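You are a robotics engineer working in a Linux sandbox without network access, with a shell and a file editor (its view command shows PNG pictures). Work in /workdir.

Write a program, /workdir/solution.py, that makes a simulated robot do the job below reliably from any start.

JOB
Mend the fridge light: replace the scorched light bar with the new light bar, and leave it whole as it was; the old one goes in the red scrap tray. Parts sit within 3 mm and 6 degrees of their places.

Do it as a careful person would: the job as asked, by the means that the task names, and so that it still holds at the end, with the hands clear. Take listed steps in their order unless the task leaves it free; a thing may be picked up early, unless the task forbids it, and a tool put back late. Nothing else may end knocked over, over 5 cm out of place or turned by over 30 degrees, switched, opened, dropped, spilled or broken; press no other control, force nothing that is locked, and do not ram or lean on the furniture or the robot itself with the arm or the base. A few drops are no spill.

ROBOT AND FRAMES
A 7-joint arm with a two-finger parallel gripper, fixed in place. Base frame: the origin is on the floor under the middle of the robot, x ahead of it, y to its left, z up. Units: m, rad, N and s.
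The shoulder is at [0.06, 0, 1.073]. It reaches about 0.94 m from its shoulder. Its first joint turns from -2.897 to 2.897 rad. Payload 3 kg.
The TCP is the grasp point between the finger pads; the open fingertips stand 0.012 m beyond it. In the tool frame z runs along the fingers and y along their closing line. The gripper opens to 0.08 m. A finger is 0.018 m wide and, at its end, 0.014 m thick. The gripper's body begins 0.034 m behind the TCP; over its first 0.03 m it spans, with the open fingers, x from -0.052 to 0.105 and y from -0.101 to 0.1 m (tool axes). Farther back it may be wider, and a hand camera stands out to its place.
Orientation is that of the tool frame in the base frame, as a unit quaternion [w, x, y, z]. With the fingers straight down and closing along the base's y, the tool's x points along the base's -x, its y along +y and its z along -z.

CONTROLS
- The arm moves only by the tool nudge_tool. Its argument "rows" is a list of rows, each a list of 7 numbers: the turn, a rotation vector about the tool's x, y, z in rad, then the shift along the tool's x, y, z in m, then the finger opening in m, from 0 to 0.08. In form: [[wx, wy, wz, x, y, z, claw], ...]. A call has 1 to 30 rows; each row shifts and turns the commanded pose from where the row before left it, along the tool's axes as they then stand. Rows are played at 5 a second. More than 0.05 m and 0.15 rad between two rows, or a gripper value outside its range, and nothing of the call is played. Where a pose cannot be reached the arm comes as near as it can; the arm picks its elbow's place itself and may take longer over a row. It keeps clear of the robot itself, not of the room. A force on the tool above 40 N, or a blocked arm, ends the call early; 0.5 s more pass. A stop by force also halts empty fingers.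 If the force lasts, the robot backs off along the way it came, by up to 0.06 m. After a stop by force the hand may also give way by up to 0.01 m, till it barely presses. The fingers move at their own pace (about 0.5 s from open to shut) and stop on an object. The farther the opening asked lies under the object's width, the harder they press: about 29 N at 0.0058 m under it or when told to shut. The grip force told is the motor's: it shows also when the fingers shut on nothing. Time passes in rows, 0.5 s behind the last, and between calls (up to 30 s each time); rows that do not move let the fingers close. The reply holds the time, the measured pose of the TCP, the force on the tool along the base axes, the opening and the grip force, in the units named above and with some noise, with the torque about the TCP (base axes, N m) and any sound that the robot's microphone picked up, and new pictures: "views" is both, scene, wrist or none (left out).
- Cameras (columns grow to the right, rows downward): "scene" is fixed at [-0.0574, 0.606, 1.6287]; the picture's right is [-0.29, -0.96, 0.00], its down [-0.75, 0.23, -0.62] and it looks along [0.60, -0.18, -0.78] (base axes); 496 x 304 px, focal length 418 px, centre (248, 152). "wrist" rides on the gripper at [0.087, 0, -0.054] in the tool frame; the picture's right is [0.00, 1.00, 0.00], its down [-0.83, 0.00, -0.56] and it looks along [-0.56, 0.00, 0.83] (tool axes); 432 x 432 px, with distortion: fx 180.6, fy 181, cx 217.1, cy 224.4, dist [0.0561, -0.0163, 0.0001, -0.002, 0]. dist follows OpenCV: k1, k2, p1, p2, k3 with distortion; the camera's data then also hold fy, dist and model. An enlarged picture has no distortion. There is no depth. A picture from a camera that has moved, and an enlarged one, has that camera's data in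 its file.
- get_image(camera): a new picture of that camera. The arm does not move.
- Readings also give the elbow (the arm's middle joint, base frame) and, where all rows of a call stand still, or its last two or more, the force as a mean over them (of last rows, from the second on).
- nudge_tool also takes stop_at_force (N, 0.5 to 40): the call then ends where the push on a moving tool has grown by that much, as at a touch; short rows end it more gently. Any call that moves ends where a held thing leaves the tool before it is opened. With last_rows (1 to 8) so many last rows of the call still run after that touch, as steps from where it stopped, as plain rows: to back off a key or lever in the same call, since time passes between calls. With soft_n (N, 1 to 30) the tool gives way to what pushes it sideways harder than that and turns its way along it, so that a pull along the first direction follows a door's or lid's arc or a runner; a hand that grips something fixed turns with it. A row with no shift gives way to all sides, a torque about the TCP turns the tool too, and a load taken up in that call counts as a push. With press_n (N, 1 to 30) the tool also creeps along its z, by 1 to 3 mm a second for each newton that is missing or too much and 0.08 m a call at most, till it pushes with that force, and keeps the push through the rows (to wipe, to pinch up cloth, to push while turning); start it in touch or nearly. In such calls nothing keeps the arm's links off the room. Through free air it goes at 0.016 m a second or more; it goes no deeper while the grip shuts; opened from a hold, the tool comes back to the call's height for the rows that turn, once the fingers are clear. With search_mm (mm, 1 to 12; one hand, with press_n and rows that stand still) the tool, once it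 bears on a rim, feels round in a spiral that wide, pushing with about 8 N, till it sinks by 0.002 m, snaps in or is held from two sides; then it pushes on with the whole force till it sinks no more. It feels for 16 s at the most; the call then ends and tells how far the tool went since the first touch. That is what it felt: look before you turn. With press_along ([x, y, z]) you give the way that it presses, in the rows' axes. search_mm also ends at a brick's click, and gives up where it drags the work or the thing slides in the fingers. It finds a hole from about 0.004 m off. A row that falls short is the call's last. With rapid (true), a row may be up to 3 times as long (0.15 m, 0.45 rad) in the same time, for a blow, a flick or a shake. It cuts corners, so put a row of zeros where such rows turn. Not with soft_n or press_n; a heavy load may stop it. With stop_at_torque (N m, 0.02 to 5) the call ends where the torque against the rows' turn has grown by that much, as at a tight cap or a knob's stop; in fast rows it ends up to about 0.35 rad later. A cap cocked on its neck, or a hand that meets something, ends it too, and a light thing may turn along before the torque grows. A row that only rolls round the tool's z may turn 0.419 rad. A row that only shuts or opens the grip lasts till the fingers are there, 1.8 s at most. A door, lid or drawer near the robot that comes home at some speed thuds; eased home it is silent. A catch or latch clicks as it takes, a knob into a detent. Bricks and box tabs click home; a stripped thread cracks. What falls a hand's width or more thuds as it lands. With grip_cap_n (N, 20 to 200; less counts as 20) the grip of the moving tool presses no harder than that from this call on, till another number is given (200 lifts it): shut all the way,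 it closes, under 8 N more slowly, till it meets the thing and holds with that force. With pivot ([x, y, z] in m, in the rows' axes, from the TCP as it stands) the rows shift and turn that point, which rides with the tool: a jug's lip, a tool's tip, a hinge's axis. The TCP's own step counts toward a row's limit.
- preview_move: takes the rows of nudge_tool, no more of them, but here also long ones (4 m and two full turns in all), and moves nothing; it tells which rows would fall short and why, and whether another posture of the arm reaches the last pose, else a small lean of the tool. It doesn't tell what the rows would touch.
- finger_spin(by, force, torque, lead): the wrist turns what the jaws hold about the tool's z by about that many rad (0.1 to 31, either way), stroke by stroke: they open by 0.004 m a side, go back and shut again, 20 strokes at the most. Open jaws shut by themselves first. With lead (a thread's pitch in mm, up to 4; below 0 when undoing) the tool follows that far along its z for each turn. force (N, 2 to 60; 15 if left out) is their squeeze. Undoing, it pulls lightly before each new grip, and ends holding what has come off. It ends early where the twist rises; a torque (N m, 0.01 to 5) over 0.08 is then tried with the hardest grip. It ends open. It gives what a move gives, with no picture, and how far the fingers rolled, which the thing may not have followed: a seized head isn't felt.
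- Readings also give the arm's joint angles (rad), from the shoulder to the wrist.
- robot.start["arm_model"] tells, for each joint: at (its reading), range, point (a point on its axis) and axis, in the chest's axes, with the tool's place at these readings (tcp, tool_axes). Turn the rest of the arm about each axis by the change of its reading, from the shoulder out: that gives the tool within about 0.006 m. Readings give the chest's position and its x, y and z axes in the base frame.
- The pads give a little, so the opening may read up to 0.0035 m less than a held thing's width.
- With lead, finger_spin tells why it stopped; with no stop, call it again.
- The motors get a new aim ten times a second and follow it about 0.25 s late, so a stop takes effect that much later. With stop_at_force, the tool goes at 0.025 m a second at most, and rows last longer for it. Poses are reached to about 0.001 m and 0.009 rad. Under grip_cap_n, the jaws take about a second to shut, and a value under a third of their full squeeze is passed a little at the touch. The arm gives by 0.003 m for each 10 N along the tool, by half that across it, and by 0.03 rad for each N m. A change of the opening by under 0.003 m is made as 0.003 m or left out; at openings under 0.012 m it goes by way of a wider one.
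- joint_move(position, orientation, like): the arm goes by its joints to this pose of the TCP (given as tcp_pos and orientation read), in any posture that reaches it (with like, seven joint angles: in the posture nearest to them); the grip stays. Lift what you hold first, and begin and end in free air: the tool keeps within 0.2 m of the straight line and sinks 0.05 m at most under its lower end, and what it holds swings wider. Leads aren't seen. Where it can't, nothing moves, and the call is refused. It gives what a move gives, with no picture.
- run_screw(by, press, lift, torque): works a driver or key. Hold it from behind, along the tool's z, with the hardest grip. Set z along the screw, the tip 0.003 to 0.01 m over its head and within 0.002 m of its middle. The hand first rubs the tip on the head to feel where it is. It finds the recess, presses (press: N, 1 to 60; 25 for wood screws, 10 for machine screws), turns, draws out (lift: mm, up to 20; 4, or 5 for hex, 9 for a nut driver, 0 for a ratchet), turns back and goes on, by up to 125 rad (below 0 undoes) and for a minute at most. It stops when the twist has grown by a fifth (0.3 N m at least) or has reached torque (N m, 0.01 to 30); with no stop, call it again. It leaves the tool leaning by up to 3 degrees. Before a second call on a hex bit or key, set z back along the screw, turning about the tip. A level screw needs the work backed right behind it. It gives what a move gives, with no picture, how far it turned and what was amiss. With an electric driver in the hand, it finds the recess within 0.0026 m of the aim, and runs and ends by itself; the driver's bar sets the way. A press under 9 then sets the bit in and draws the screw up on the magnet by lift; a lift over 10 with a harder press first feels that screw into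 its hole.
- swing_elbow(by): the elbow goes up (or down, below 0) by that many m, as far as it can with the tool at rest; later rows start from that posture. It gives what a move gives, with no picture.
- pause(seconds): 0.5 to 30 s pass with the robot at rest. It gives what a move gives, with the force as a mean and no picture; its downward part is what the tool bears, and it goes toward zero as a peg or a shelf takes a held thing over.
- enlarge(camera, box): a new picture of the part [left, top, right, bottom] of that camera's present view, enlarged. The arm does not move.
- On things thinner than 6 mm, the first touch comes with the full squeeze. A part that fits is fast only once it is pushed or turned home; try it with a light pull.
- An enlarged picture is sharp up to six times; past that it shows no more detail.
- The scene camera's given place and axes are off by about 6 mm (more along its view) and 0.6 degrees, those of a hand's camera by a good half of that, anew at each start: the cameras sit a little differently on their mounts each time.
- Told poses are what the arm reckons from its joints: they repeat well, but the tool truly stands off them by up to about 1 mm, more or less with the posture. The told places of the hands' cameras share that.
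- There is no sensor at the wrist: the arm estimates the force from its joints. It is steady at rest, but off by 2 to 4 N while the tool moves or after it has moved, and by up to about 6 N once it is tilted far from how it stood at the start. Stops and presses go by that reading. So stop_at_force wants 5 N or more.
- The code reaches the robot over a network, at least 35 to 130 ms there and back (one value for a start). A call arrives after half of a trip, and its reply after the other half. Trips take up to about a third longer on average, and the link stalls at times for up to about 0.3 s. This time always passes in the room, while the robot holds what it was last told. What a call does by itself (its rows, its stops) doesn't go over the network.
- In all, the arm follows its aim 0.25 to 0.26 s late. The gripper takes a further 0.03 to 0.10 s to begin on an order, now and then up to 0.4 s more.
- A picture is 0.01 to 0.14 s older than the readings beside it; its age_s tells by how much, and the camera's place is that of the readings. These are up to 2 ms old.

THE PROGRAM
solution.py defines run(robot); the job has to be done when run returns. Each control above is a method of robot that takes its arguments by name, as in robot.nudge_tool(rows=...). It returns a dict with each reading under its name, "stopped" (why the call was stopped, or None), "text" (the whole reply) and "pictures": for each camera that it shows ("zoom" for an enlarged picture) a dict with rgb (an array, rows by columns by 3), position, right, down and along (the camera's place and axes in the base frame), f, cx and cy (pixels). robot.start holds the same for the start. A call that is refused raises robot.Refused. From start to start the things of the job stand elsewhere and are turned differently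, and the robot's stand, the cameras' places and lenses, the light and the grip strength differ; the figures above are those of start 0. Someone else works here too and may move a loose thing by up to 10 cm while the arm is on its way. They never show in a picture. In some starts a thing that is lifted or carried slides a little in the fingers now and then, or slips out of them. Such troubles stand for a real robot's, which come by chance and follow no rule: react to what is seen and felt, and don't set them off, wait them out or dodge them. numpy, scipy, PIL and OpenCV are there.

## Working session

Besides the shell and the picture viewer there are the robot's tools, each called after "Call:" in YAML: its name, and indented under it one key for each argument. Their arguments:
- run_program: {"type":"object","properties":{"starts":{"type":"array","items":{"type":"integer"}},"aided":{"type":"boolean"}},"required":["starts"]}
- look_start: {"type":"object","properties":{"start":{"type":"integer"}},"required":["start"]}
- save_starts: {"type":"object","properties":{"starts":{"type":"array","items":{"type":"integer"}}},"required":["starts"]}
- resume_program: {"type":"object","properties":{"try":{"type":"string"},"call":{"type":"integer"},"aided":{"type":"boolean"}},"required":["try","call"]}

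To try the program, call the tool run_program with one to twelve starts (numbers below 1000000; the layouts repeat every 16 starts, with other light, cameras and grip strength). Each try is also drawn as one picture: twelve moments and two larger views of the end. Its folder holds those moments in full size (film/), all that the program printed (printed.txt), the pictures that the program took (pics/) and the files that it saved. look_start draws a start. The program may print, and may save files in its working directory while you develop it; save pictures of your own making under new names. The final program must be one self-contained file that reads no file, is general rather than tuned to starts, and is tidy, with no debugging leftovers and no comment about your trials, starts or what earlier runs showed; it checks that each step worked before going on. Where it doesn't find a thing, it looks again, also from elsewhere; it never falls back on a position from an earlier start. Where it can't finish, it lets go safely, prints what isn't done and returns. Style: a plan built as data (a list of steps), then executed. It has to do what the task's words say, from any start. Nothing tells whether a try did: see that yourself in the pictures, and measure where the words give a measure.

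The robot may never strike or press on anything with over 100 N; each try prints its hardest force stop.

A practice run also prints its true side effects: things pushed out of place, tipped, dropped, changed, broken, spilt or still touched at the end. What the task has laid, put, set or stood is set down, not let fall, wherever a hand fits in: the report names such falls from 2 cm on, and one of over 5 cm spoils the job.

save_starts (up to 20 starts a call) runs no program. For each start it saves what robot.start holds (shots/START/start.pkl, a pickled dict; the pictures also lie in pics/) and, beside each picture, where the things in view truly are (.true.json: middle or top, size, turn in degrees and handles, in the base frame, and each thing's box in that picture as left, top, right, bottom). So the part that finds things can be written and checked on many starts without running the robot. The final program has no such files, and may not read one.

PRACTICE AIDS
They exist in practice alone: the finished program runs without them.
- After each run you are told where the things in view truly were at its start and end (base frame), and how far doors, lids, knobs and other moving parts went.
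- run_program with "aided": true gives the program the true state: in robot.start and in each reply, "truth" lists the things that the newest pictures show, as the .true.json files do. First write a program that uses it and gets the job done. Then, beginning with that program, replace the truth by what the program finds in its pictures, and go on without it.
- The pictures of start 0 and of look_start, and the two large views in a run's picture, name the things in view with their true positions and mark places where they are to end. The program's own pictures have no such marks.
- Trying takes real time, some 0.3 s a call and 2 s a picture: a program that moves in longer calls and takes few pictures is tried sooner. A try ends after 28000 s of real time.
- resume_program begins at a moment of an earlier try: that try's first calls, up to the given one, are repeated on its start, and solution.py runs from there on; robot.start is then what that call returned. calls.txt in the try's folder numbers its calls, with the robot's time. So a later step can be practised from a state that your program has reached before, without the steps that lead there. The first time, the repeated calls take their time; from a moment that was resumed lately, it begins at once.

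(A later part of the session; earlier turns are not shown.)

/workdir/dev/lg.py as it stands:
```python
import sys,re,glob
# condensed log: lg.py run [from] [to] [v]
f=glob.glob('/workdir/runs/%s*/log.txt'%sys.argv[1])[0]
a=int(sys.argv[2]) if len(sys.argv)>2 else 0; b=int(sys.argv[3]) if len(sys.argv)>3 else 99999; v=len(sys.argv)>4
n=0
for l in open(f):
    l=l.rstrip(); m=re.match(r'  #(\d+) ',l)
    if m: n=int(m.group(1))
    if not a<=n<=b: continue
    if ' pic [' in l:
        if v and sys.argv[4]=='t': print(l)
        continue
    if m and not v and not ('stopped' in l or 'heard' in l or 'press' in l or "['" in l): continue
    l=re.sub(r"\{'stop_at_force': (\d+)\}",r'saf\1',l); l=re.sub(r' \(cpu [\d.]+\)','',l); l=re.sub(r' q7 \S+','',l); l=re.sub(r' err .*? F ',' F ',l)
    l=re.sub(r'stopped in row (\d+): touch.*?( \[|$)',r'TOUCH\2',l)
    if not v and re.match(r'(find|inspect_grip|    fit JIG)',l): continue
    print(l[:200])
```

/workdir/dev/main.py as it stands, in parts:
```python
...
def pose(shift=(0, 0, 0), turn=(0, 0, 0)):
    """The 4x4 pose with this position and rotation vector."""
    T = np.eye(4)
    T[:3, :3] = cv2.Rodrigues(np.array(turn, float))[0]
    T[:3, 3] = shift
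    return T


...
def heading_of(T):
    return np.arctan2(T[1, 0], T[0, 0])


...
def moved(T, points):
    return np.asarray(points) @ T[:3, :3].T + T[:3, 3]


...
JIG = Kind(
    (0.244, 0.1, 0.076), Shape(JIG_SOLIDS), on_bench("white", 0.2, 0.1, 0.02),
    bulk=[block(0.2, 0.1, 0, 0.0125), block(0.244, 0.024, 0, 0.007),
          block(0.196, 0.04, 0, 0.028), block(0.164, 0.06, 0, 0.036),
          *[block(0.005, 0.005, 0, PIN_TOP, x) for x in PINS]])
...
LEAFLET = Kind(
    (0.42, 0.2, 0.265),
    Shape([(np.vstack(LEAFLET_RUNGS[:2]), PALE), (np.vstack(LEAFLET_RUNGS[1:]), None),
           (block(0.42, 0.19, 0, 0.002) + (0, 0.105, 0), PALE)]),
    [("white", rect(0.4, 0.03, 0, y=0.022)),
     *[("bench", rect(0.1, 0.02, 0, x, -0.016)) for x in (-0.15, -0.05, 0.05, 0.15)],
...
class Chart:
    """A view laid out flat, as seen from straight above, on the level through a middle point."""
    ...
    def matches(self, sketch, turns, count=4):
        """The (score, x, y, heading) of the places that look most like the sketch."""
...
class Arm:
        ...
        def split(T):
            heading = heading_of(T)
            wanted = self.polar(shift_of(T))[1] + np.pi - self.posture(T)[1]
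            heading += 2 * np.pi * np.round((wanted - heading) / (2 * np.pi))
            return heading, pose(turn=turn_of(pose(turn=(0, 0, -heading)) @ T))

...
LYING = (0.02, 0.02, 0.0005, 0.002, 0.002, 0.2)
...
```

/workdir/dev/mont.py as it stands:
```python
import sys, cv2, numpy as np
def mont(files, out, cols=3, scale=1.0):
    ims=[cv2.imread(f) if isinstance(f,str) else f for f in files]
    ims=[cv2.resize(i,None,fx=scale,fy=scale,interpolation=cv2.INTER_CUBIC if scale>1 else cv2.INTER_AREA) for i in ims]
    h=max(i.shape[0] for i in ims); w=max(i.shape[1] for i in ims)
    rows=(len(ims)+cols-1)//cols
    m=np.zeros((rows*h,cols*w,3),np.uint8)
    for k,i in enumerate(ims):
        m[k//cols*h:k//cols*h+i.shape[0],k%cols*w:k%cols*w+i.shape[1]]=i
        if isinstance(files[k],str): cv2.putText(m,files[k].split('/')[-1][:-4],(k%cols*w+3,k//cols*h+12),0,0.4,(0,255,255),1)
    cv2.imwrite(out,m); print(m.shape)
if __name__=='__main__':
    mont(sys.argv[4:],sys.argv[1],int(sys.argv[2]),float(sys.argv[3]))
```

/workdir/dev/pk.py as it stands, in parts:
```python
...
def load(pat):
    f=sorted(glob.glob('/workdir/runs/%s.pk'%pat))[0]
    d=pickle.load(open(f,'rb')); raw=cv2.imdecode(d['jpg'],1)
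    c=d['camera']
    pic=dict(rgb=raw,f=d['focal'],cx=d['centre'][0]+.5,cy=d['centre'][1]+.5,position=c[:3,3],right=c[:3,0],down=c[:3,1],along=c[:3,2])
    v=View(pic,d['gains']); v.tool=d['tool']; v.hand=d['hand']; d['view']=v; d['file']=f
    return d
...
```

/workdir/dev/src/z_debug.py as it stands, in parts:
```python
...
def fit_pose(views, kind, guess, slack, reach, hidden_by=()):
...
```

```bash
cd /workdir && grep -h KEYS runs/020_start0/log.txt; cat > dev/dr.py <<'E'
import sys,re,glob
# per drop: what the truth was afterwards and what the fits found
for f in sorted(glob.glob('/workdir/runs/%s/log.txt'%sys.argv[1])):
    print('==',f.split('/')[-2]); L=open(f).read().split('\n'); k=int(sys.argv[2]) if len(sys.argv)>2 else 14
    for i,l in enumerate(L):
        if l.startswith('DROP') or 'left the tool' in l:
            name=re.match(r'DROP ([a-z ]+) ',l); name=name.group(1) if name else '?'
            key={'cover':'light cover','new bar':'new light bar','scorched bar':'scorched light bar','first clip':'push clip','second clip':'push clip'}.get(name,name)
            print(l[:80]); n=0; told=False
            for m in L[i+1:]:
                if ' pic [' in m and not told:
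                    t=re.findall(r"\('%s', [^)]*\)"%key,m)
                    if t: print('    truth',m.split()[0],*t); told=True
                if re.match(r'    (fit (?!LEAF|JIG)|scour)|!!|hunt',m) and 'on its way' not in m:
                    print('  ',re.sub(r'  moved.*| \(cpu.*','',m)[:110]); n+=1
                if re.match('pick|move|withdraw',m) or n>=k: print('  ',m[:20]); break
E
python3 dev/dr.py "020_start*" 9; grep -B3 -A3 "40 N\|above" runs/020_start[05]/log.txt | grep -v "pic \[" | cut -c1-260
```

```text
KEYS ['stopped', 'text', 't', 'tcp_pos', 'orientation', 'force', 'wrist_torque', 'width', 'grip_force', 'joint angles', 'elbow', "joints allow a turn about the tool's z of", 'chest position', 'chest axes', 'heard', 'truth', 'pictures'] pop
== 020_start0
DROP scorched bar 34.3 -16.5 78.1 | -1 1 -46
   hunt
    truth #104 ('scorched light bar', [0.413, 0.625, 0.78], -45.0, 0)
       fit SCORCHED_BAR sup 0.01  at -84.2 -13.6 -0.0 | -0 -0 1265
       fit SCORCHED_BAR sup 0.00  at 79.7 8.7 -0.0 | -0 0 1579
       fit SCORCHED_BAR sup 0.02  at -66.9 -6.4 -0.0 | 0 0 1085
       fit SCORCHED_BAR sup 0.00  at -63.6 8.3 -0.0 | 0 0 2083
       scour 4.7 s
       fit SCORCHED_BAR sup 0.71  at -0.4 1.4 35.0 | 85 24 12
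       fit SCORCHED_BAR sup 0.81  at -0.6 0.2 33.4 | 59 15 -2
   pick scorched bar (c
DROP reflector 346.7 -42.0 78.0 | 0 -0 16
   hunt
    truth #175 ('reflector', [0.653, 0.329, 0.746], -42.0, 0)
       fit REFLECTOR sup 0.96  at 379.0 -40.9 0.2 | -0 1 -3085
       fit REFLECTOR sup 0.79  at 379.1 -42.1 0.9 | 1 1 -3088
   pick reflector (cpu 
DROP cover 0.5 -137.6 39.1 | -0 7 8
   hunt
    truth #248 ('light cover', [0.322, 0.523, 0.761], -45.0, 0)
       fit COVER sup 1.00  at 7.2 -136.4 0.2 | 0 2 -3133
       fit COVER sup 1.00  at 7.4 -137.3 0.2 | -5 2 -3132
   pick cover (cpu 72.7
== 020_start2
DROP cover -0.7 -0.2 64.2 | -0 -2 0
    truth #28 ('light cover', [0.343, 0.626, 0.796], -45.0, 0)
       fit COVER sup 0.57  at -3.1 0.2 34.0 | -0 0 -0
   pick cover (cpu 11.6
DROP reflector 112.7 20.9 78.1 | -0 -0 0
   hunt
    truth #97 ('reflector', [0.49, 0.615, 0.746], -77.0, 0)
       fit REFLECTOR sup 0.95  at 111.8 97.8 0.2 | 0 -1 2580
       fit REFLECTOR sup 0.88  at 112.6 96.0 0.5 | -0 -0 2581
   move scorched bar tr
DROP new bar 207.1 87.9 52.7 | 2 -2 1551
   hunt
    truth #128 ('new light bar', [0.551, 0.543, 0.746], 45.0, 0)
       fit NEW_BAR sup 0.94  at 206.3 89.8 0.4 | 1 -1 1571
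       fit NEW_BAR sup 0.75  at 206.6 88.2 0.1 | -0 0 1570
   pick new bar (cpu 24
DROP diffuser -199.4 -73.5 51.0 | -0 4 2
   hunt
    truth #206 ('diffuser', [0.147, 0.707, 0.746], -22.0, 0)
       fit DIFFUSER sup 0.98  at -197.8 -78.8 -0.2 | 0 -0 -2747
       fit DIFFUSER sup 1.00  at -196.7 -80.2 -0.4 | -1 -0 -2747
   pick diffuser (cpu 3
== 020_start4
DROP diffuser 29.9 -22.2 92.9 | 0 -0 -0
   hunt
    truth #44 ('diffuser', [0.272, 0.697, 0.802], -45.0, 0)
       fit DIFFUSER sup 0.00  at 273.6 -212.5 -0.0 | -0 0 -2998
       fit DIFFUSER sup 0.00  at 347.9 -177.1 -0.0 | -0 0 -2998
       fit DIFFUSER sup 0.00  at 310.7 -207.2 -0.0 | 0 0 2785
       fit DIFFUSER sup 0.00  at 507.0 183.5 -0.0 | 0 0 1085
       fit DIFFUSER sup 0.00  at 201.1 135.8 -0.0 | 0 0 1285
       fit DIFFUSER sup 0.00  at 210.0 98.7 -0.0 | 0 0 2285
       fit DIFFUSER sup 0.00  at 201.1 213.6 -0.0 | 0 0 1285
       fit DIFFUSER sup 0.00  at 149.9 -124.1 -0.0 | 0 0 985
       fit DIFFUSER sup
DROP reflector -29.1 -21.0 77.7 | 0 -0 0
   hunt
    truth #113 ('reflector', [0.202, 0.636, 0.746], -44.0, 0)
       fit REFLECTOR sup 0.00  at 48.5 3.7 -0.0 | 0 0 886
       fit REFLECTOR sup 0.04  at 71.9 -0.5 -0.0 | -0 0 2021
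       fit REFLECTOR sup 0.00  at -37.1 3.6 -0.0 | -0 0 673
       fit REFLECTOR sup 0.01  at -73.5 13.4 -0.0 | 0 -0 1570
       fit REFLECTOR sup 0.11  at -47.4 7.6 -0.0 | 0 0 2129
       fit REFLECTOR sup 0.08  at 32.0 12.5 -0.0 | 0 0 1792
       fit REFLECTOR sup 0.01  at -59.3 5.6 -0.0 | -0 -0 1254
       scour 9.6 s
       scour 9.6 s
== 020_start5
DROP diffuser 0.7 0.4 78.8 | 0 -4 -0
    truth #44 ('diffuser', [0.273, 0.626, 0.802], -45.0, 0)
       fit DIFFUSER sup 0.89  at -0.1 0.8 56.0 | -0 -0 -3
   pick diffuser (cpu 1
DROP reflector -224.8 -113.0 40.2 | -0 -5 -0
   hunt
    truth #144 ('reflector', [0.034, 0.707, 0.746], -44.0, 0)
       fit REFLECTOR sup 0.96  at -224.9 -110.7 0.2 | -0 0 -3132
       fit REFLECTOR sup 0.71  at -224.8 -110.9 0.7 | 2 0 -3132
   pick reflector (cpu 
== 020_start6
DROP cover -0.6 -34.4 78.0 | -0 -1 -0
   hunt
    truth #29 ('light cover', [0.196, 0.695, 0.798], -43.0, 4)
       fit COVER sup 0.02  at -47.8 -12.2 0.0 | 0 -0 2337
       fit COVER sup 0.06  at -77.1 15.7 0.0 | -0 0 1641
       fit COVER sup 0.00  at 49.3 -0.2 0.0 | 0 0 2169
       fit COVER sup 0.17  at -58.2 -20.5 -0.0 | -0 -0 1611
       fit COVER sup 0.04  at -32.9 -5.4 -0.0 | -0 0 2142
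       fit COVER sup 0.06  at -38.5 12.2 0.0 | -0 -0 -2480
       fit COVER sup 0.09  at 47.4 -15.4 -0.0 | -0 -0 1623
       scour 3.5 s
       scour 3.5 s
  #138 t222.1 n27  at 227.5 56.7 85.0 | 93 6 222  err 427.1 219.0 13.8 | 93 10 2
   hunt
       fit NEW_BAR sup 0.36  at 251.0 112.1 -0.3 | 0 -0 802
       fit NEW_BAR sup 0.05  at -93.6 8.0 -0.0 | -0 0 1572
       fit NEW_BAR sup 0.00  at -65.0 -3.6 -0.0 | 0 0 984
       fit NEW_BAR sup 0.31  at 251.5 112.0 -0.1 | -0 0 802
       fit NEW_BAR sup 0.00  at -84.5 8.4 -0.0 | 0 0 1566
       fit NEW_BAR sup 0.00  at 58.8 -3.7 -0.0 | 0 0 2184
       scour 5.1 s
       fit NEW_BAR sup 0.13  at 42.7 21.0 43.2 | -1087 -125 -173
       fit NEW_BAR sup 
== 020_start7
DROP reflector -0.0 -0.1 69.8 | -0 -0 0
    truth #88 ('reflector', [0.131, 0.626, 0.792], -45.0, 0)
       fit REFLECTOR sup 0.70  at 0.1 0.5 46.0 | 0 -0 2
   pick reflector (cpu 
DROP diffuser 174.9 76.4 38.3 | 0 -3 -1
   hunt
    truth #190 ('diffuser', [0.309, 0.558, 0.746], -40.0, 0)
       fit DIFFUSER sup 0.98  at 175.1 78.3 -0.3 | 0 -0 -3057
       fit DIFFUSER sup 1.00  at 174.7 77.8 -0.4 | 1 0 -3057
   pick diffuser (cpu 2
DROP cover 0.4 -102.1 78.0 | 0 -0 3
   hunt
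    truth #217 ('light cover', [0.03, 0.537, 0.761], -45.0, 0)
       fit COVER sup 1.00  at -8.8 -133.7 0.1 | 1 1 -3139
       fit COVER sup 1.00  at -8.7 -134.2 0.1 | -1 1 -3139
   pick cover (cpu 27.3
```

```bash
cd /workdir && python3 dev/lg.py 020_start6 130 143 v | cut -c1-230 | grep -v LEAF; grep -E "#14[12] pic" runs/020_start6/log.txt | grep -o "('new light bar[^)]*)"; grep -n "stopped in row" runs/020_start[05]/log.txt | grep -v "changed by" | cut -c1-330;  python3 dev/mont.py pics/m1.png 3 1 $(ls runs/020_start6/fit/14[0-2]*.jpg | head -3) $(ls runs/020_start4/fit/*REFLECTOR.jpg | tail -3)
```

```text
  #130 t208.2 n1  at 308.6 3.2 73.0 | 1 3 1128  F [-0.2, -0.1, -1.6] w34.4/34 g0
    fit SCORCHED_BAR sup 0.92  at 309.9 4.5 4.4 | 1 -1 1131  moved 0.5 -0.1 0.4 | 0 -1 3
move new bar seat
find new bar
  #132 t211.5 n12  at 292.1 211.4 69.5 | 117 11 278  F [0.0, 0.2, -0.4] w38.4/38 g0
    fit NEW_BAR sup 0.96  at 292.2 210.4 0.1 | 1 -1 -2862  moved 0.1 1.1 0.3 | -0 0 -0
pick new bar
  #134 t213.1 n3  at 292.9 210.9 69.8 | 117 11 278  F [0.3, 0.0, -0.4] w38.4/38 g0
  #135 t215.9 n11 saf6 at 292.9 210.2 17.3 | 117 11 278  F [0.4, 1.0, 0.0] w38.4/38 g0
  #136 t217.7 n5  at 292.7 210.2 17.5 | 117 11 278  F [0.6, 1.2, 0.5] w23.6/0 g37
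  #137 t219.1 n4  at 292.6 210.0 69.5 | 117 11 278  F [0.3, 0.2, -2.0] w23.6/0 g37
   grip 0.5 0.2 17.3 | 0 -5 -0
lay
  #138 t222.1 n27  at 227.5 56.7 85.0 | 93 6 222  F [2.2, 0.0, -1.0] w0.0/0 g27 stopped in row 7: the held thing left the tool; the commande
!! Setback the arm was stopped on its way
  #139 t223.3 n2  at 227.5 56.7 85.0 | 90 7 222  F [1.8, 0.3, -0.8] w38.0/38 g0
find new bar
hunt
  #140 t228.8 n24  at 245.1 -51.1 360.3 | 140 181 -1315  F [0.6, 1.0, -1.6] w79.6/80 g0
    matches white [[0.887, 0.357, 0.87, -0.623], [0.285, 0.212, 0.98, -0.673], [0.258, 0.512, 0.77, -0.523], [0.23, 0.842, 0.76, -0.773]]
    matches white [[0.67, 0.457, 0.6, 0.0], [0.339, 0.25, 0.51, 2.4], [0.212, 0.15, 0.773, 0.8], [0.19, 0.152, 0.74, 0.2]]
    fit NEW_BAR sup 0.36  at 251.0 112.1 -0.3 | 0 -0 802  moved 0.4 -1.3 -0.3 | 0 -0 18
    fit NEW_BAR sup 0.05  at -93.6 8.0 -0.0 | -0 0 1572  moved -9.7 4.0 -0.0 | -0 0 -12
('new light bar', [0.458, 0.598, 0.746], -179.0, 180)
('new light bar', [0.458, 0.598, 0.746], -179.0, 180)
runs/020_start0/log.txt:131:  #73 t132.1 n7 {'stop_at_force': 6} at 173.9 37.7 15.2 | 1 -2 3  err 0.1 0.1 8.4 | 1 -7 3  F [-1.9, 0.7, 1.1] w15.1/0 g29 q7 -1.31 stopped in row 4: the force on the tool passed its limit at  
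runs/020_start5/log.txt:41:  #22 t47.5 n5  at -0.5 0.5 66.1 | 0 4 -1  err 0.2 0.4 0.1 | 0 4 -1  F [0.8, -0.4, -0.6] w50.3/0 g36 q7 -0.97 stopped in row 1: the force on the tool passed its limit at  
(864, 1296, 3)
```

View /workdir/pics/m1.png

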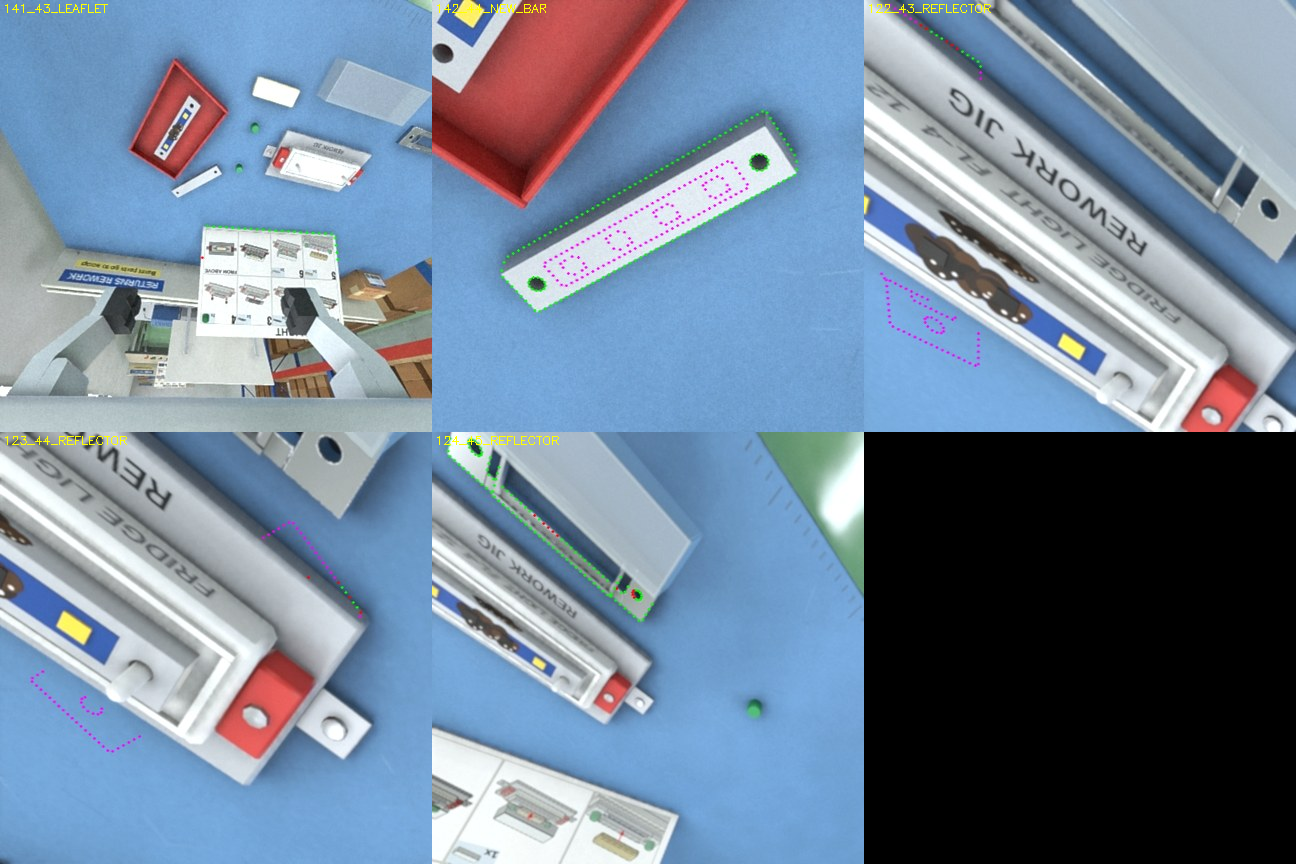

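```bash
cd /workdir && cat dev/src/x_stat.py; for r in runs/01[567]*; do grep -A6 -h "^DROP" $r/log.txt | grep -E "^(DROP|LAND|truth|  *->)" ; done | cut -c1-150 | head -20; cat runs/017_start13/printed.txt | cut -c1-200 | head -20
```

```text
# ---- simulated slips
_rng = np.random.default_rng(int(abs(hash(str(_time.time()))) % 1e9))
_P = dict(p=1.0, most=1, who=None)
_D['drops'] = {}
_pick0 = Job.pick
def _pick(self, part):
    _D['doom'] = None
    key = (part.name, self.in_jig(part))
    if _rng.random() < _P['p'] and _D['drops'].get(part.name, 0) < _P['most'] and (not _P['who'] or _P['who'] in part.name):
        _D['doom'] = [int(_rng.choice([0, 1, 2, 2, 3, 3, 4, 4, 5])), part.pose[2, 3]]
    return _pick0(self, part)
Job.pick = _pick
_ga = _Robot.__getattr__
def _ga2(s, name):
    call = _ga(s, name)
    if name != 'nudge_tool': return call
    def f(**kw):
        j, doom = _D['job'], _D.get('doom')
        if not (j.held and doom) or set(kw) - {'rows', 'grip_cap_n'}: return call(**kw)
        T = j.arm.aim; rows = kw['rows']
        for k, row in enumerate(rows):
            T = T @ pose(row[3:6], row[:3])
            if (T @ j.grip)[2, 3] - doom[1] > 0.02 and any(abs(v) > 1e-4 for v in row[:6]):
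                doom[0] -= 1
                if doom[0] < 0: break
        else: return call(**kw)
        _D['doom'] = None; _D['drops'][j.held.name] = _D['drops'].get(j.held.name, 0) + 1
        _log('DROP', j.held.name, _tw(_rel(T @ j.grip)))
        w = min(0.08, j.held.kind.size[1] + 0.012)
        rows = rows[:k] + [r[:6] + [w] for r in rows[k:k + 2]] + [[0] * 6 + [w]]
        call(**{**kw, 'rows': rows})
        r = dict(call(rows=[[0.0] * 7] * 3, grip_cap_n=40)); r['stopped'] = 'stopped in row 1: the held thing left the tool'
        return r
    return f
_Robot.__getattr__ = _ga2
def _move(self, name, goal):
    if goal == 'seat': raise Stuck('stat')
    part = self.parts[name]
    try:
        self.find(part); self.pick(part); self.lay(self.free_spot() if goal == 'bench' else self.tray_spot(), part.kind.opening)
    except Setback:
        self.held = None
        for st in list(self.stations(shift_of(self.arm.at)))[:2]:
            self.travel(st, WIDE_OPEN); v = self.eye.shoot()
        for t in _D['truth']:
            if t['name'].split()[-1] == name.split()[-1] and 'new' not in t['name']:
                c = (inv(self.jig.pose) @ np.r_[t['centre'], 1])[:3] * 1000
                _log('LANDED', t['name'], c.round(0), 'yaw %.0f tilt %s' % ((t['yaw'] - np.degrees(heading_of(self.jig.pose)) + 180) % 360 - 180, t['tilt']))
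                if part.kind is not CLIP or (c[2] < 58 and not any(o.pose is not None and norm(shift_of(o.pose)[:2] - t['centre'][:2]) < .01 for o in self.others(part) if o.kind is CLIP)): part.pose = pose((*t['centre'][:2], .74), (0, 0, np.radians(t['yaw'])))
                if name != 'x' and abs(c[0]) < 100 and abs(c[1]) < 45 and c[2] > 40 and part.kind is not CLIP and _D['drops'].get(name):
                    part.pose = self.jig.pose @ part.seat; _D['again'] = 1
        if _D.pop('again', 0):
            try: self.find(part); self.pick(part); self.lay(self.free_spot(), part.kind.opening)
            except Setback: raise Stuck('stat')
_wrapmove = Job.move
Job.move = _move
PLAN[:] = PLAN[:8]
Job.withdraw = lambda self: None
PLAN[:] = [("",) + s[1:] for s in PLAN]
DROP cover -25.0 -137.5 78.2 | 0 0 -0
DROP diffuser 0.0 -137.5 78.3 | -0 -0 -0
DROP first clip 13.8 -103.1 78.0 | 0 0 -0
DROP reflector -6.0 -31.3 78.4 | 0 1 0
DROP cover -0.4 -68.9 78.0 | -1 -1 0
DROP first clip -11.2 -40.1 78.2 | -0 1 0
DROP second clip -93.7 -66.8 77.9 | -0 -0 0
DROP reflector -46.1 -58.3 78.1 | -0 -1 0
DROP scorched bar 74.2 -25.9 78.0 | 1 -1 146
DROP cover 0.2 -103.2 77.9 | -0 -0 0
DROP diffuser 0.9 0.0 78.1 | 0 -2 -0
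DROP second clip -56.0 0.2 78.3 | -0 4 -0
DROP reflector -45.5 -58.1 77.3 | -0 1 0
DROP scorched bar 1.0 0.4 64.1 | 0 -0 -0
DROP cover -0.6 -68.8 78.3 | -0 -1 -0
DROP diffuser -0.2 -103.2 78.3 | 0 -0 0
DROP first clip 0.0 -137.5 78.0 | -0 0 -0
DROP second clip -52.1 -34.3 78.1 | 0 1 1
DROP reflector -15.0 -97.4 78.2 | -0 -0 -0
DROP scorched bar 107.1 60.3 78.0 | -2 -3 -471
Stopped: stat.
Not done: .
calls 96 pics 26 ['the arm was stopped on its way', 'the arm was stopped on its way', 'the arm was stopped on its way', 'the arm was stopped on its way', 'the arm was stopped on its way']
```

```bash
cd /workdir && grep -h -E "^LANDED" runs/01[567]*/log.txt | grep -v clip | sort | awk '{$1="";print}' | cut -c1-70 | column -c 200
```

```text
bash: column: command not found
```

```bash
cd /workdir && grep -h -E "^LANDED" runs/01[567]*/log.txt | grep -v clip | sort | sed 's/LANDED //; s/light //; s/  */ /g' | paste - - - 
```

```text
diffuser [ -1. -72. 6.] yaw -9 tilt 0	diffuser [ -61. -111. 48.] yaw 5 tilt 0	diffuser [-0. 1. 62.] yaw -0 tilt 0
diffuser [-67. -70. 6.] yaw 1 tilt 0	diffuser [131. 44. 14.] yaw 4 tilt 10	cover [ 5. -95. 22.] yaw 3 tilt 0
cover [ -12. -112. 21.] yaw 1 tilt 0	cover [ -8. -87. 21.] yaw 1 tilt 0	cover [ 167. -275. -715.] yaw 69 tilt 90
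cover [ 2. -3. 58.] yaw -0 tilt 1	cover [ 4. -3. 58.] yaw 2 tilt 3	cover [-1033. -681. -715.] yaw -13 tilt 90
reflector [ -32. -181. 15.] yaw 24 tilt 10	reflector [ -9. -68. 19.] yaw -0 tilt 0	reflector [ 0. -1. 52.] yaw -0 tilt 0
reflector [ 1. -0. 85.] yaw -0 tilt 0	reflector [-107. -59. 15.] yaw 3 tilt 164	reflector [-24. -52. 29.] yaw -3 tilt 95
scorched bar [ 92. -155. 13.] yaw -13 tilt 174	scorched bar [ 1. 1. 40.] yaw -1 tilt 0	scorched bar [122. -82. 7.] yaw 7 tilt 0
scorched bar [92. 75. 12.] yaw 3 tilt 90		
```

```bash
cd /workdir && python3 dev/lg.py 020_start5 146 162 v | cut -c1-190 | grep -vE "LEAF|matches"; grep -E "passed its limit" -B3 -A2 runs/020_start[05]/log.txt | grep -v "pic \[" | cut -c19-420; python3 dev/mont.py pics/m1.png 3 1 $(ls runs/020_start5/fit/*REFLECTOR.jpg | sed -n '1p;7p;8p')
```

```text
  #146 t230.5 n19  at -225.4 -110.6 67.0 | -2 4 9  F [-0.7, -0.8, 1.5] w54.0/54 g0
    fit REFLECTOR sup 0.71  at -224.8 -110.9 0.7 | 2 0 -3132  moved -0.1 0.2 0.5 | 0 2 -0
pick reflector
  #148 t231.9 n3  at -224.8 -111.5 66.8 | 2 -6 9  F [-0.8, -0.3, 1.0] w54.0/54 g0
  #149 t234.7 n11 saf6 at -225.0 -111.3 15.5 | 2 -6 11  F [0.5, -1.5, 0.3] w54.0/54 g0
  #150 t236.5 n5  at -225.0 -111.3 15.6 | 2 -6 11  F [0.4, -1.5, 0.2] w33.1/0 g36
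  #151 t237.8 n4  at -224.9 -111.7 67.1 | 2 -6 11  F [0.9, -1.5, -1.1] w33.1/0 g36
   grip -0.2 -0.4 14.9 | -0 -4 -0
fit
  #152 t240.7 n11  at 0.2 0.3 92.9 | -4 -6 5  F [0.3, -0.4, 0.0] w33.1/0 g36
inspect_grip
    fit REFLECTOR sup 0.84  at -0.3 -0.2 77.8 | -3 -3 3  moved -0.6 -0.0 -0.5 | 0 1 -0
   grip 0.4 -0.4 15.4 | -0 -5 0
  #154 t241.9 n2 saf6 at -0.1 -0.3 83.7 | -4 -6 5  F [1.4, -0.9, -0.6] w33.1/0 g35
  #155 t243.5 n5 saf6 at 0.3 0.1 65.7 | -4 -6 5  F [0.5, -1.2, -0.7] w33.1/0 g36
  #156 t245.1 n6 saf6 at -0.1 0.6 61.5 | -4 -6 3  F [0.3, -2.3, 1.0] w33.1/0 g36 stopped in row 5: the force on the tool changed by as much a
  #157 t246.3 n2  at 0.1 0.0 61.2 | -3 -8 2  F [0.5, -2.0, 0.0] w54.1/54 g0
  #158 t247.5 n3  at 0.9 -0.1 100.5 | -3 -8 2  F [0.2, -1.5, 0.2] w54.1/54 g0
  #159 t248.2 n1  at -0.3 -0.0 125.0 | -4 -6 3  F [-0.4, 0.4, -0.6] w54.1/54 g0
    fit JIG sup 1.00  at -0.1 0.1 -0.0 | 0 -0 -2  moved -0.1 0.1 -0.0 | 0 -0 -2
    fit REFLECTOR sup 0.00  at 0.1 -0.1 46.0 | -0 0 2  moved 0.0 0.0 -0.0 | 0 0 -0
find reflector
hunt
  #161 t253.0 n20  at 45.0 -89.8 360.0 | 122 201 -1107  F [0.1, 0.0, -0.6] w80.0/80 g0
g.txt-    fit CLIP sup 1.00  at 176.7 38.3 53.6 | -2 -5 2  moved 1.3 -0.0 0.5 | 0 -6 -0
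g.txt-   grip -1.3 0.1 14.8 | -0 5 0
g.txt-  #72 t130.8 n10 {'stop_at_force': 6} at 174.3 38.0 19.9 | 1 -2 3  err 0.5 0.5 0.1 | 1 -7 3  F [-1.8, 0.0, 0.1] w15.1/0 g29 q7 -1.31  
g.txt:  #73 t132.1 n7 {'stop_at_force': 6} at 173.9 37.7 15.2 | 1 -2 3  err 0.1 0.1 8.4 | 1 -7 3  F [-1.9, 0.7, 1.1] w15.1/0 g29 q7 -1.31 stopped in row 4: the force on the tool passed its limit at  
g.txt-  #74 t133.3 n2  at 174.0 37.8 15.2 | 1 -2 3  err 0.2 0.2 0.0 | 1 -7 3  F [-1.5, 0.0, 0.2] w36.1/36 g0 q7 -1.31  
g.txt-  #75 t134.4 n3  at 173.9 38.1 54.7 | 1 -2 1  err 0.2 0.5 -0.5 | 1 -7 1  F [-0.6, -0.1, 1.2] w36.1/36 g0 q7 -1.31  

g.txt-pick cover (cpu 11.7)
g.txt-  #20 t44.6 n3  at -0.3 -0.2 96.1 | -1 2 -1  err 0.4 -0.2 0.1 | -1 2 -1  F [1.1, -1.0, -1.0] w73.6/74 g0 q7 -0.98  
g.txt-  #21 t46.5 n7 {'stop_at_force': 6} at -0.7 -0.4 66.0 | -1 2 -1  err -0.1 -0.4 -0.0 | -1 2 -1  F [0.2, -1.1, -0.9] w73.6/74 g0 q7 -0.97  
g.txt:  #22 t47.5 n5  at -0.5 0.5 66.1 | 0 4 -1  err 0.2 0.4 0.1 | 0 4 -1  F [0.8, -0.4, -0.6] w50.3/0 g36 q7 -0.97 stopped in row 1: the force on the tool passed its limit at  
g.txt-  #23 t49.2 n5  at -0.5 0.5 66.0 | 0 4 -1  err 0.2 0.4 -0.1 | 0 4 -1  F [0.4, -1.0, -1.0] w50.3/0 g36 q7 -0.97  
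g.txt-KEYS ['stopped', 'text', 't', 'tcp_pos', 'orientation', 'force', 'wrist_torque', 'width', 'grip_force', 'joint angles', 'elbow', "joints allow a turn about the tool's z of", 'chest position', 'chest axes', 'heard', 'stops so far', 'truth', 'pictures'] pop
(432, 1296, 3)
```

View /workdir/pics/m1.png

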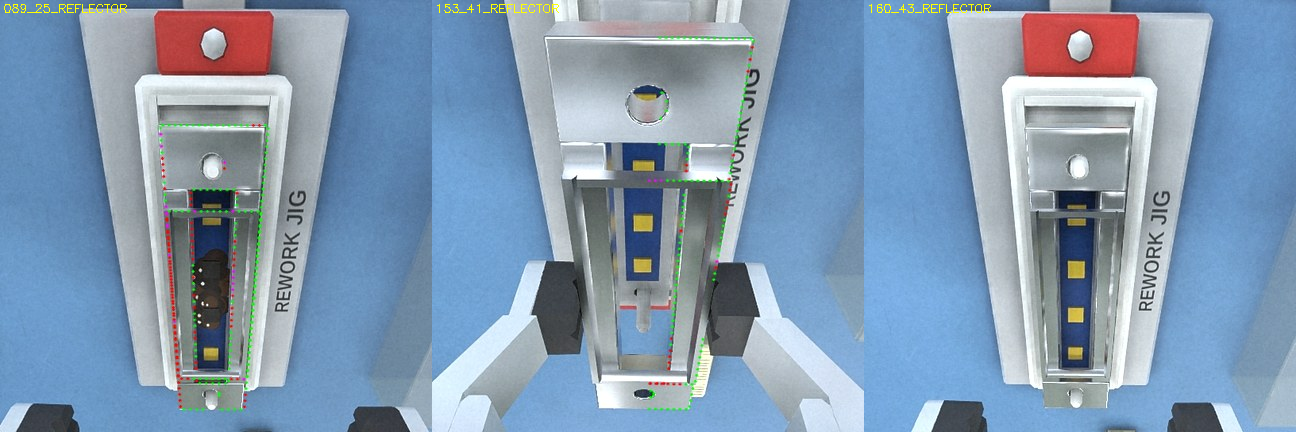

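```bash
cd /workdir && grep -n "LEAFLET" runs/020_start5/log.txt | head -5 | cut -c1-150; python3 - <<'E'
import sys
sys.path.insert(0,'/workdir/dev')
from pk import *
d=load('020_start5/fit/160_43*'); J=inv(d['jig'])
print((J@d['camera'])[:3,3])
for s in d['hidden']:
    p=moved(J,s); print((p.min(0)*1000).round(), (p.max(0)*1000).round())
E
grep -h "fit LEAFLET" runs/01[4-9]*/log.txt runs/020*/log.txt | awk '{print $4}' | sort | uniq -c | tr '\n' ' '; python3 dev/mont.py pics/m1.png 3 1 $(ls runs/020_start5/fit/*LEAFLET.jpg | head -3)
```

```text
5:    fit LEAFLET sup 0.56  at 343.3 850.2 740.0 | 0 0 -627  moved 5.1 -1.5 0.0 | 0 0 10
25:    fit LEAFLET sup 0.89  at -110.4 216.0 0.0 | -0 0 171  moved -0.2 0.3 0.0 | -0 0 -3
254:    fit LEAFLET sup 0.85  at 109.7 -49.4 -0.0 | -0 0 -0  moved 228.5 -285.6 -0.0 | -0 0 -123
287:    fit LEAFLET sup 0.61  at -106.1 215.7 0.0 | 0 0 171  moved 6.3 0.7 0.0 | 0 0 10
292:    fit LEAFLET sup 0.74  at -105.1 216.4 0.0 | 0 -0 173  moved 18.1 1.9 0.0 | 0 -0 13
[0.08418004 0.00111061 0.17890742]
[-100.  -50.   -0.] [100.  50.  12.]
[-122.  -12.   -0.] [122.  12.   7.]
[-98. -20.  -0.] [98. 20. 28.]
[-82. -30.  -0.] [82. 30. 36.]
[54. -3. -0.] [59.  3. 64.]
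[-58.  -2.  -0.] [-53.   3.  64.]
[ 271. -215.   -1.] [ 283. -105.   23.]
[  98. -207.   -1.] [109. -97.  23.]
[ 103. -111.   -1.] [283. -97.  23.]
[  98. -215.   -1.] [ 278. -200.   23.]
[-100.  -50.   -0.] [320. 152. 265.]
[ 124. -172.    4.] [ 257. -141.   16.]
[-67. -12.  34.] [65. 13. 46.]
[154. -46.   0.] [170. -30.  15.]
[167. 117.   1.] [183. 133.  15.]
[-239.  -51.   -0.] [-163.  -25.   13.]
[-103. -163.    0.] [  52. -113.   42.]
      1 0.00       1 0.03       1 0.06       1 0.08       2 0.11       1 0.16       1 0.19       2 0.21       2 0.22       1 0.23       1 0.24       1 0.26       3 0.34       2 0.36       1 0.37       1 0.38       1 0.39       1 0.41       2 0.43       1 0.46       2 0.47       1 0.51       1 0.52       4 0.53       1 0.56       1 0.57       2 0.61       1 0.63       4 0.65       4 0.66       2 0.67       3 0.68       2 0.69       2 0.70       1 0.71       1 0.72       4 0.74       4 0.75       7 0.76       4 0.77       1 0.78       1 0.79       1 0.81       1 0.82       2 0.85       4 0.89       1 0.90       1 0.93       2 0.94       4 0.95       3 0.96      30 1.00 (432, 1296, 3)
```

View /workdir/pics/m1.png

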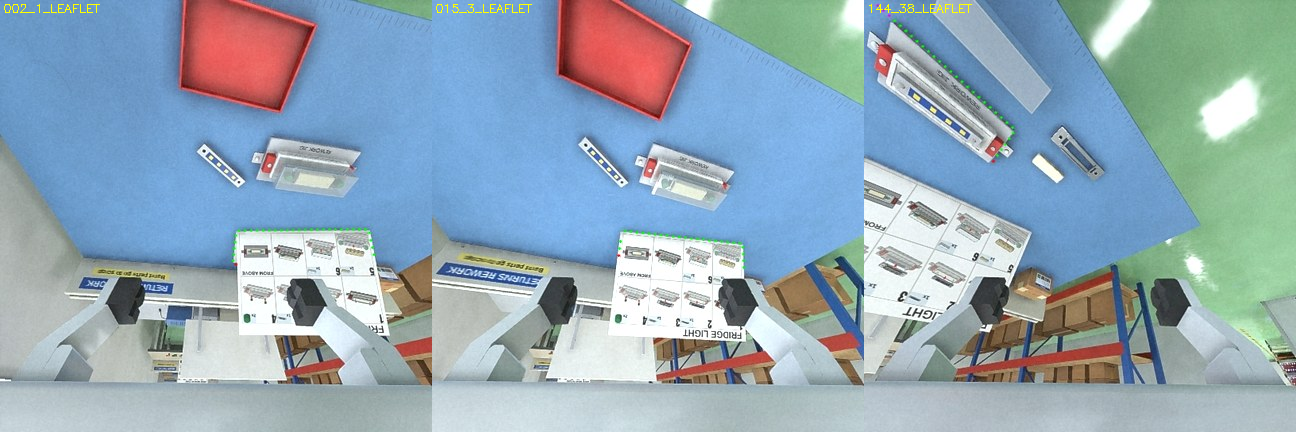

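```bash
cd /workdir && cat > dev/t7.py <<'E'
import sys,json
sys.path.insert(0,'/workdir/dev')
from pk import *
truth={}
for s in range(16):
    for f in glob.glob('/workdir/shots/%d/**/*.true.json'%s,recursive=True):
        j=json.load(open(f)); j=j['things'] if isinstance(j,dict) and 'things' in j else j
        for t in j:
            if t['name']=='leaflet': truth[s]=t
print(sorted(truth)); 
rows=[]
for f in sorted(glob.glob('/workdir/runs/0[12][0-9]*/fit/*LEAFLET.pk')):
    run=f.split('/')[3]; s=int(run.split('start')[1])%16
    if int(run[:3])<13: continue
    d=load(f[len('/workdir/runs/'):-3]); view=d['view']
    tr=truth.get(s) or next((t for t in d.get('truth') or [] if t['name']=='leaflet'),None)
    if not tr: continue
    middle=moved(view.tool,(-0.1,0,0.4)); chart=Chart(view,(*middle[:2],0.74),0.6,cell=0.005)
    turns=np.arctan2(middle[1],middle[0]-0.06)-np.pi/2+np.arange(-1.2,1.2,0.05)
    out=[]
    for sc,x,y,h in chart.matches(LEAFLET.sketch,turns,2):
        T,sup=fit_pose([view],LEAFLET,[pose((x,y,0.74),(0,0,h))],LYING,0.02)
        e=moved(inv(T),tr['centre'])
        out.append((round(sc,2),round(sup,2),abs(e[0])<0.03 and abs(e[1]-0.09)<0.03,(e[:2]*1000).round().astype(int).tolist()))
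    rows.append((run,d['n'],out))
pickle.dump(rows,open('/tmp/leaf.pk','wb'))
print('right first:',sorted((float(o[0][0]),float(o[0][1])) for r,n,o in rows if o[0][2]))
print('wrong first:',[(r,n,float(o[0][0]),float(o[0][1]),o[0][3]) for r,n,o in rows if not o[0][2]])
print('second right:',[(r,n,o[1]) for r,n,o in rows if o[1][2]], 'max second', max(o[1][0] for r,n,o in rows))
E
python3 dev/t7.py
```

```text
[15]
right first: [(0.8, 0.74), (0.81, 0.76), (0.81, 0.9), (0.81, 1.0), (0.82, 1.0), (0.84, 1.0), (0.84, 1.0), (0.85, 1.0), (0.85, 1.0), (0.86, 0.95), (0.87, 1.0), (0.89, 0.13), (0.9, 0.61), (0.91, 0.53), (0.92, 0.52)]
wrong first: [('014_start31', 2, 0.62, 0.06, [-44, 91])]
second right: [] max second 0.43
```

```bash
cd /workdir && cat > dev/t7.py <<'E'
import sys,json
sys.path.insert(0,'/workdir/dev')
from pk import *
rows=[]
for f in sorted(glob.glob('/workdir/runs/0[12][0-9]*/fit/*LEAFLET.pk')):
    run=f.split('/')[3]; s=int(run.split('start')[1])%16
    if int(run[:3])<13: continue
    d=load(f[len('/workdir/runs/'):-3]); view=d['view']
    middle=moved(view.tool,(-0.1,0,0.4)); chart=Chart(view,(*middle[:2],0.74),0.6,cell=0.005)
    turns=np.arctan2(middle[1],middle[0]-0.06)-np.pi/2+np.arange(-1.2,1.2,0.05)
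    sc,x,y,h=chart.matches(LEAFLET.sketch,turns,1)[0]; G=pose((x,y,0.74),(0,0,h))
    T,sup=fit_pose([view],LEAFLET,[G],LYING,0.02)
    rows.append((s,run,d['n'],sc,sup,G,T))
pickle.dump(rows,open('/tmp/leaf.pk','wb'))
for s in sorted({r[0] for r in rows}):
    R=[r for r in rows if r[0]==s]; ref=max(R,key=lambda r:r[3]*r[4])[6]
    print(s,' '.join('[%d %.2f %.2f %d,%d,%d]'%(r[2],r[3],r[4],*((inv(ref)@r[6])[:2,3]*1000),np.degrees(heading_of(inv(ref)@r[6]))) for r in R[:14]))
E
python3 dev/t7.py
```

```text
0 [2 0.51 0.36 66,0,0] [15 0.77 0.69 7,-5,0] [2 0.81 0.82 0,0,0] [15 0.79 0.68 6,-4,0] [104 0.80 0.67 6,-4,0] [108 0.81 0.76 14,-4,0] [163 0.38 0.03 92,-5,0] [175 0.60 0.03 59,-5,0] [248 0.86 0.69 12,-3,0]
1 [2 0.55 0.11 81,-7,0] [15 0.89 0.70 0,0,0]
2 [2 0.88 0.53 7,-3,0] [15 0.89 0.77 0,0,0] [2 0.88 0.53 7,-3,0] [15 0.88 1.00 0,0,0] [34 0.93 0.92 0,0,0] [39 0.95 0.95 0,0,0] [45 0.55 0.47 0,0,0] [51 0.70 0.94 0,0,0] [57 0.29 0.43 -123,0,0] [63 0.44 0.01 829,103,-81] [2 0.88 0.53 7,-3,0] [15 0.89 0.84 0,0,0] [165 0.88 1.00 0,0,0] [177 0.90 1.00 0,0,0]
3 [2 0.80 0.75 -8,-1,0] [15 0.90 0.89 0,0,0] [2 0.82 0.75 -8,-1,0] [15 0.90 0.65 0,0,0] [2 0.82 0.75 -8,-1,0] [15 0.91 0.95 0,0,0] [59 0.86 0.89 0,0,0] [149 0.85 0.94 0,0,0] [161 0.86 0.88 0,0,0]
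4 [2 0.86 1.00 0,0,0] [15 0.87 0.77 -6,1,0] [44 0.84 0.57 -6,1,0] [51 0.80 0.43 -10,2,0] [113 0.89 0.90 -6,1,0] [120 0.29 0.07 -123,1,0]
5 [2 0.85 0.76 -12,13,0] [2 0.85 0.76 -12,13,0] [15 0.86 0.74 -3,0,0] [2 0.85 0.76 -12,13,0] [15 0.86 0.74 -4,1,0] [150 0.89 0.71 -4,1,0] [162 0.88 0.65 1,1,0] [2 0.88 0.56 -2,-6,0] [15 0.87 0.89 -3,1,0] [144 0.61 0.03 -46,1,0] [162 0.86 0.61 0,0,0] [164 0.80 0.74 1,1,0] [169 0.89 0.13 0,0,0] [175 0.81 1.00 0,0,0]
6 [2 0.84 0.67 -6,1,0] [15 0.86 1.00 0,0,0] [29 0.87 1.00 0,0,0] [35 0.30 0.02 -116,0,0] [141 0.89 0.90 -5,0,0] [147 0.90 0.61 1,0,0] [153 0.46 0.00 405,203,-9] [158 0.83 0.66 -5,0,0] [164 0.41 0.02 -57,0,0] [170 0.19 0.01 607,-349,-99] [176 0.89 0.15 0,0,0] [182 0.91 0.53 1,0,0] [191 0.92 0.15 0,0,0] [197 0.92 0.52 0,0,0]
7 [2 0.80 0.69 -1,2,0] [15 0.82 0.89 0,0,0] [190 0.85 0.81 0,0,0] [217 0.81 0.36 0,0,0]
9 [2 0.71 1.00 3,-6,0] [15 0.89 0.84 0,0,0]
12 [2 0.77 1.00 2,-9,0] [15 0.82 0.37 0,0,0] [113 0.62 0.03 -78,0,0] [119 0.38 0.04 -258,56,-52] [124 0.61 0.03 -81,0,0] [130 0.38 0.04 -260,59,-52] [2 0.71 0.66 -3,4,0] [15 0.83 1.00 0,0,0] [182 0.77 1.00 0,0,0] [2 0.68 0.66 -3,4,0] [15 0.84 0.85 0,0,0] [99 0.88 0.79 1,0,0] [104 0.24 0.08 -143,0,0] [110 0.90 0.68 0,0,0]
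13 [2 0.74 1.00 -1,-1,0] [15 0.86 0.85 0,0,0] [2 0.78 1.00 2,-5,0] [15 0.87 0.85 -1,-1,0] [2 0.74 1.00 -1,-1,0] [15 0.86 0.94 0,0,0] [2 0.74 1.00 -1,-1,0] [15 0.86 1.00 0,0,0] [59 0.82 0.88 0,0,0] [66 0.79 1.00 0,0,0] [81 0.81 1.00 0,0,0]
14 [2 0.89 1.00 0,0,0] [15 0.87 0.93 3,3,0] [2 0.86 0.77 -9,1,1] [15 0.88 0.75 4,3,0] [2 0.90 1.00 0,0,0] [15 0.88 1.00 3,1,0] [2 0.90 1.00 0,0,0] [15 0.87 0.84 3,3,0]
15 [2 0.87 1.00 0,0,0] [15 0.84 1.00 -6,-3,0] [2 0.62 0.06 38,0,0] [15 0.86 0.95 -6,-3,0] [2 0.85 1.00 0,0,0] [15 0.82 1.00 -6,-4,0] [2 0.85 1.00 0,0,0] [15 0.84 1.00 -6,-3,0] [166 0.81 1.00 -6,-3,0] [177 0.81 0.90 -6,-3,0]
```

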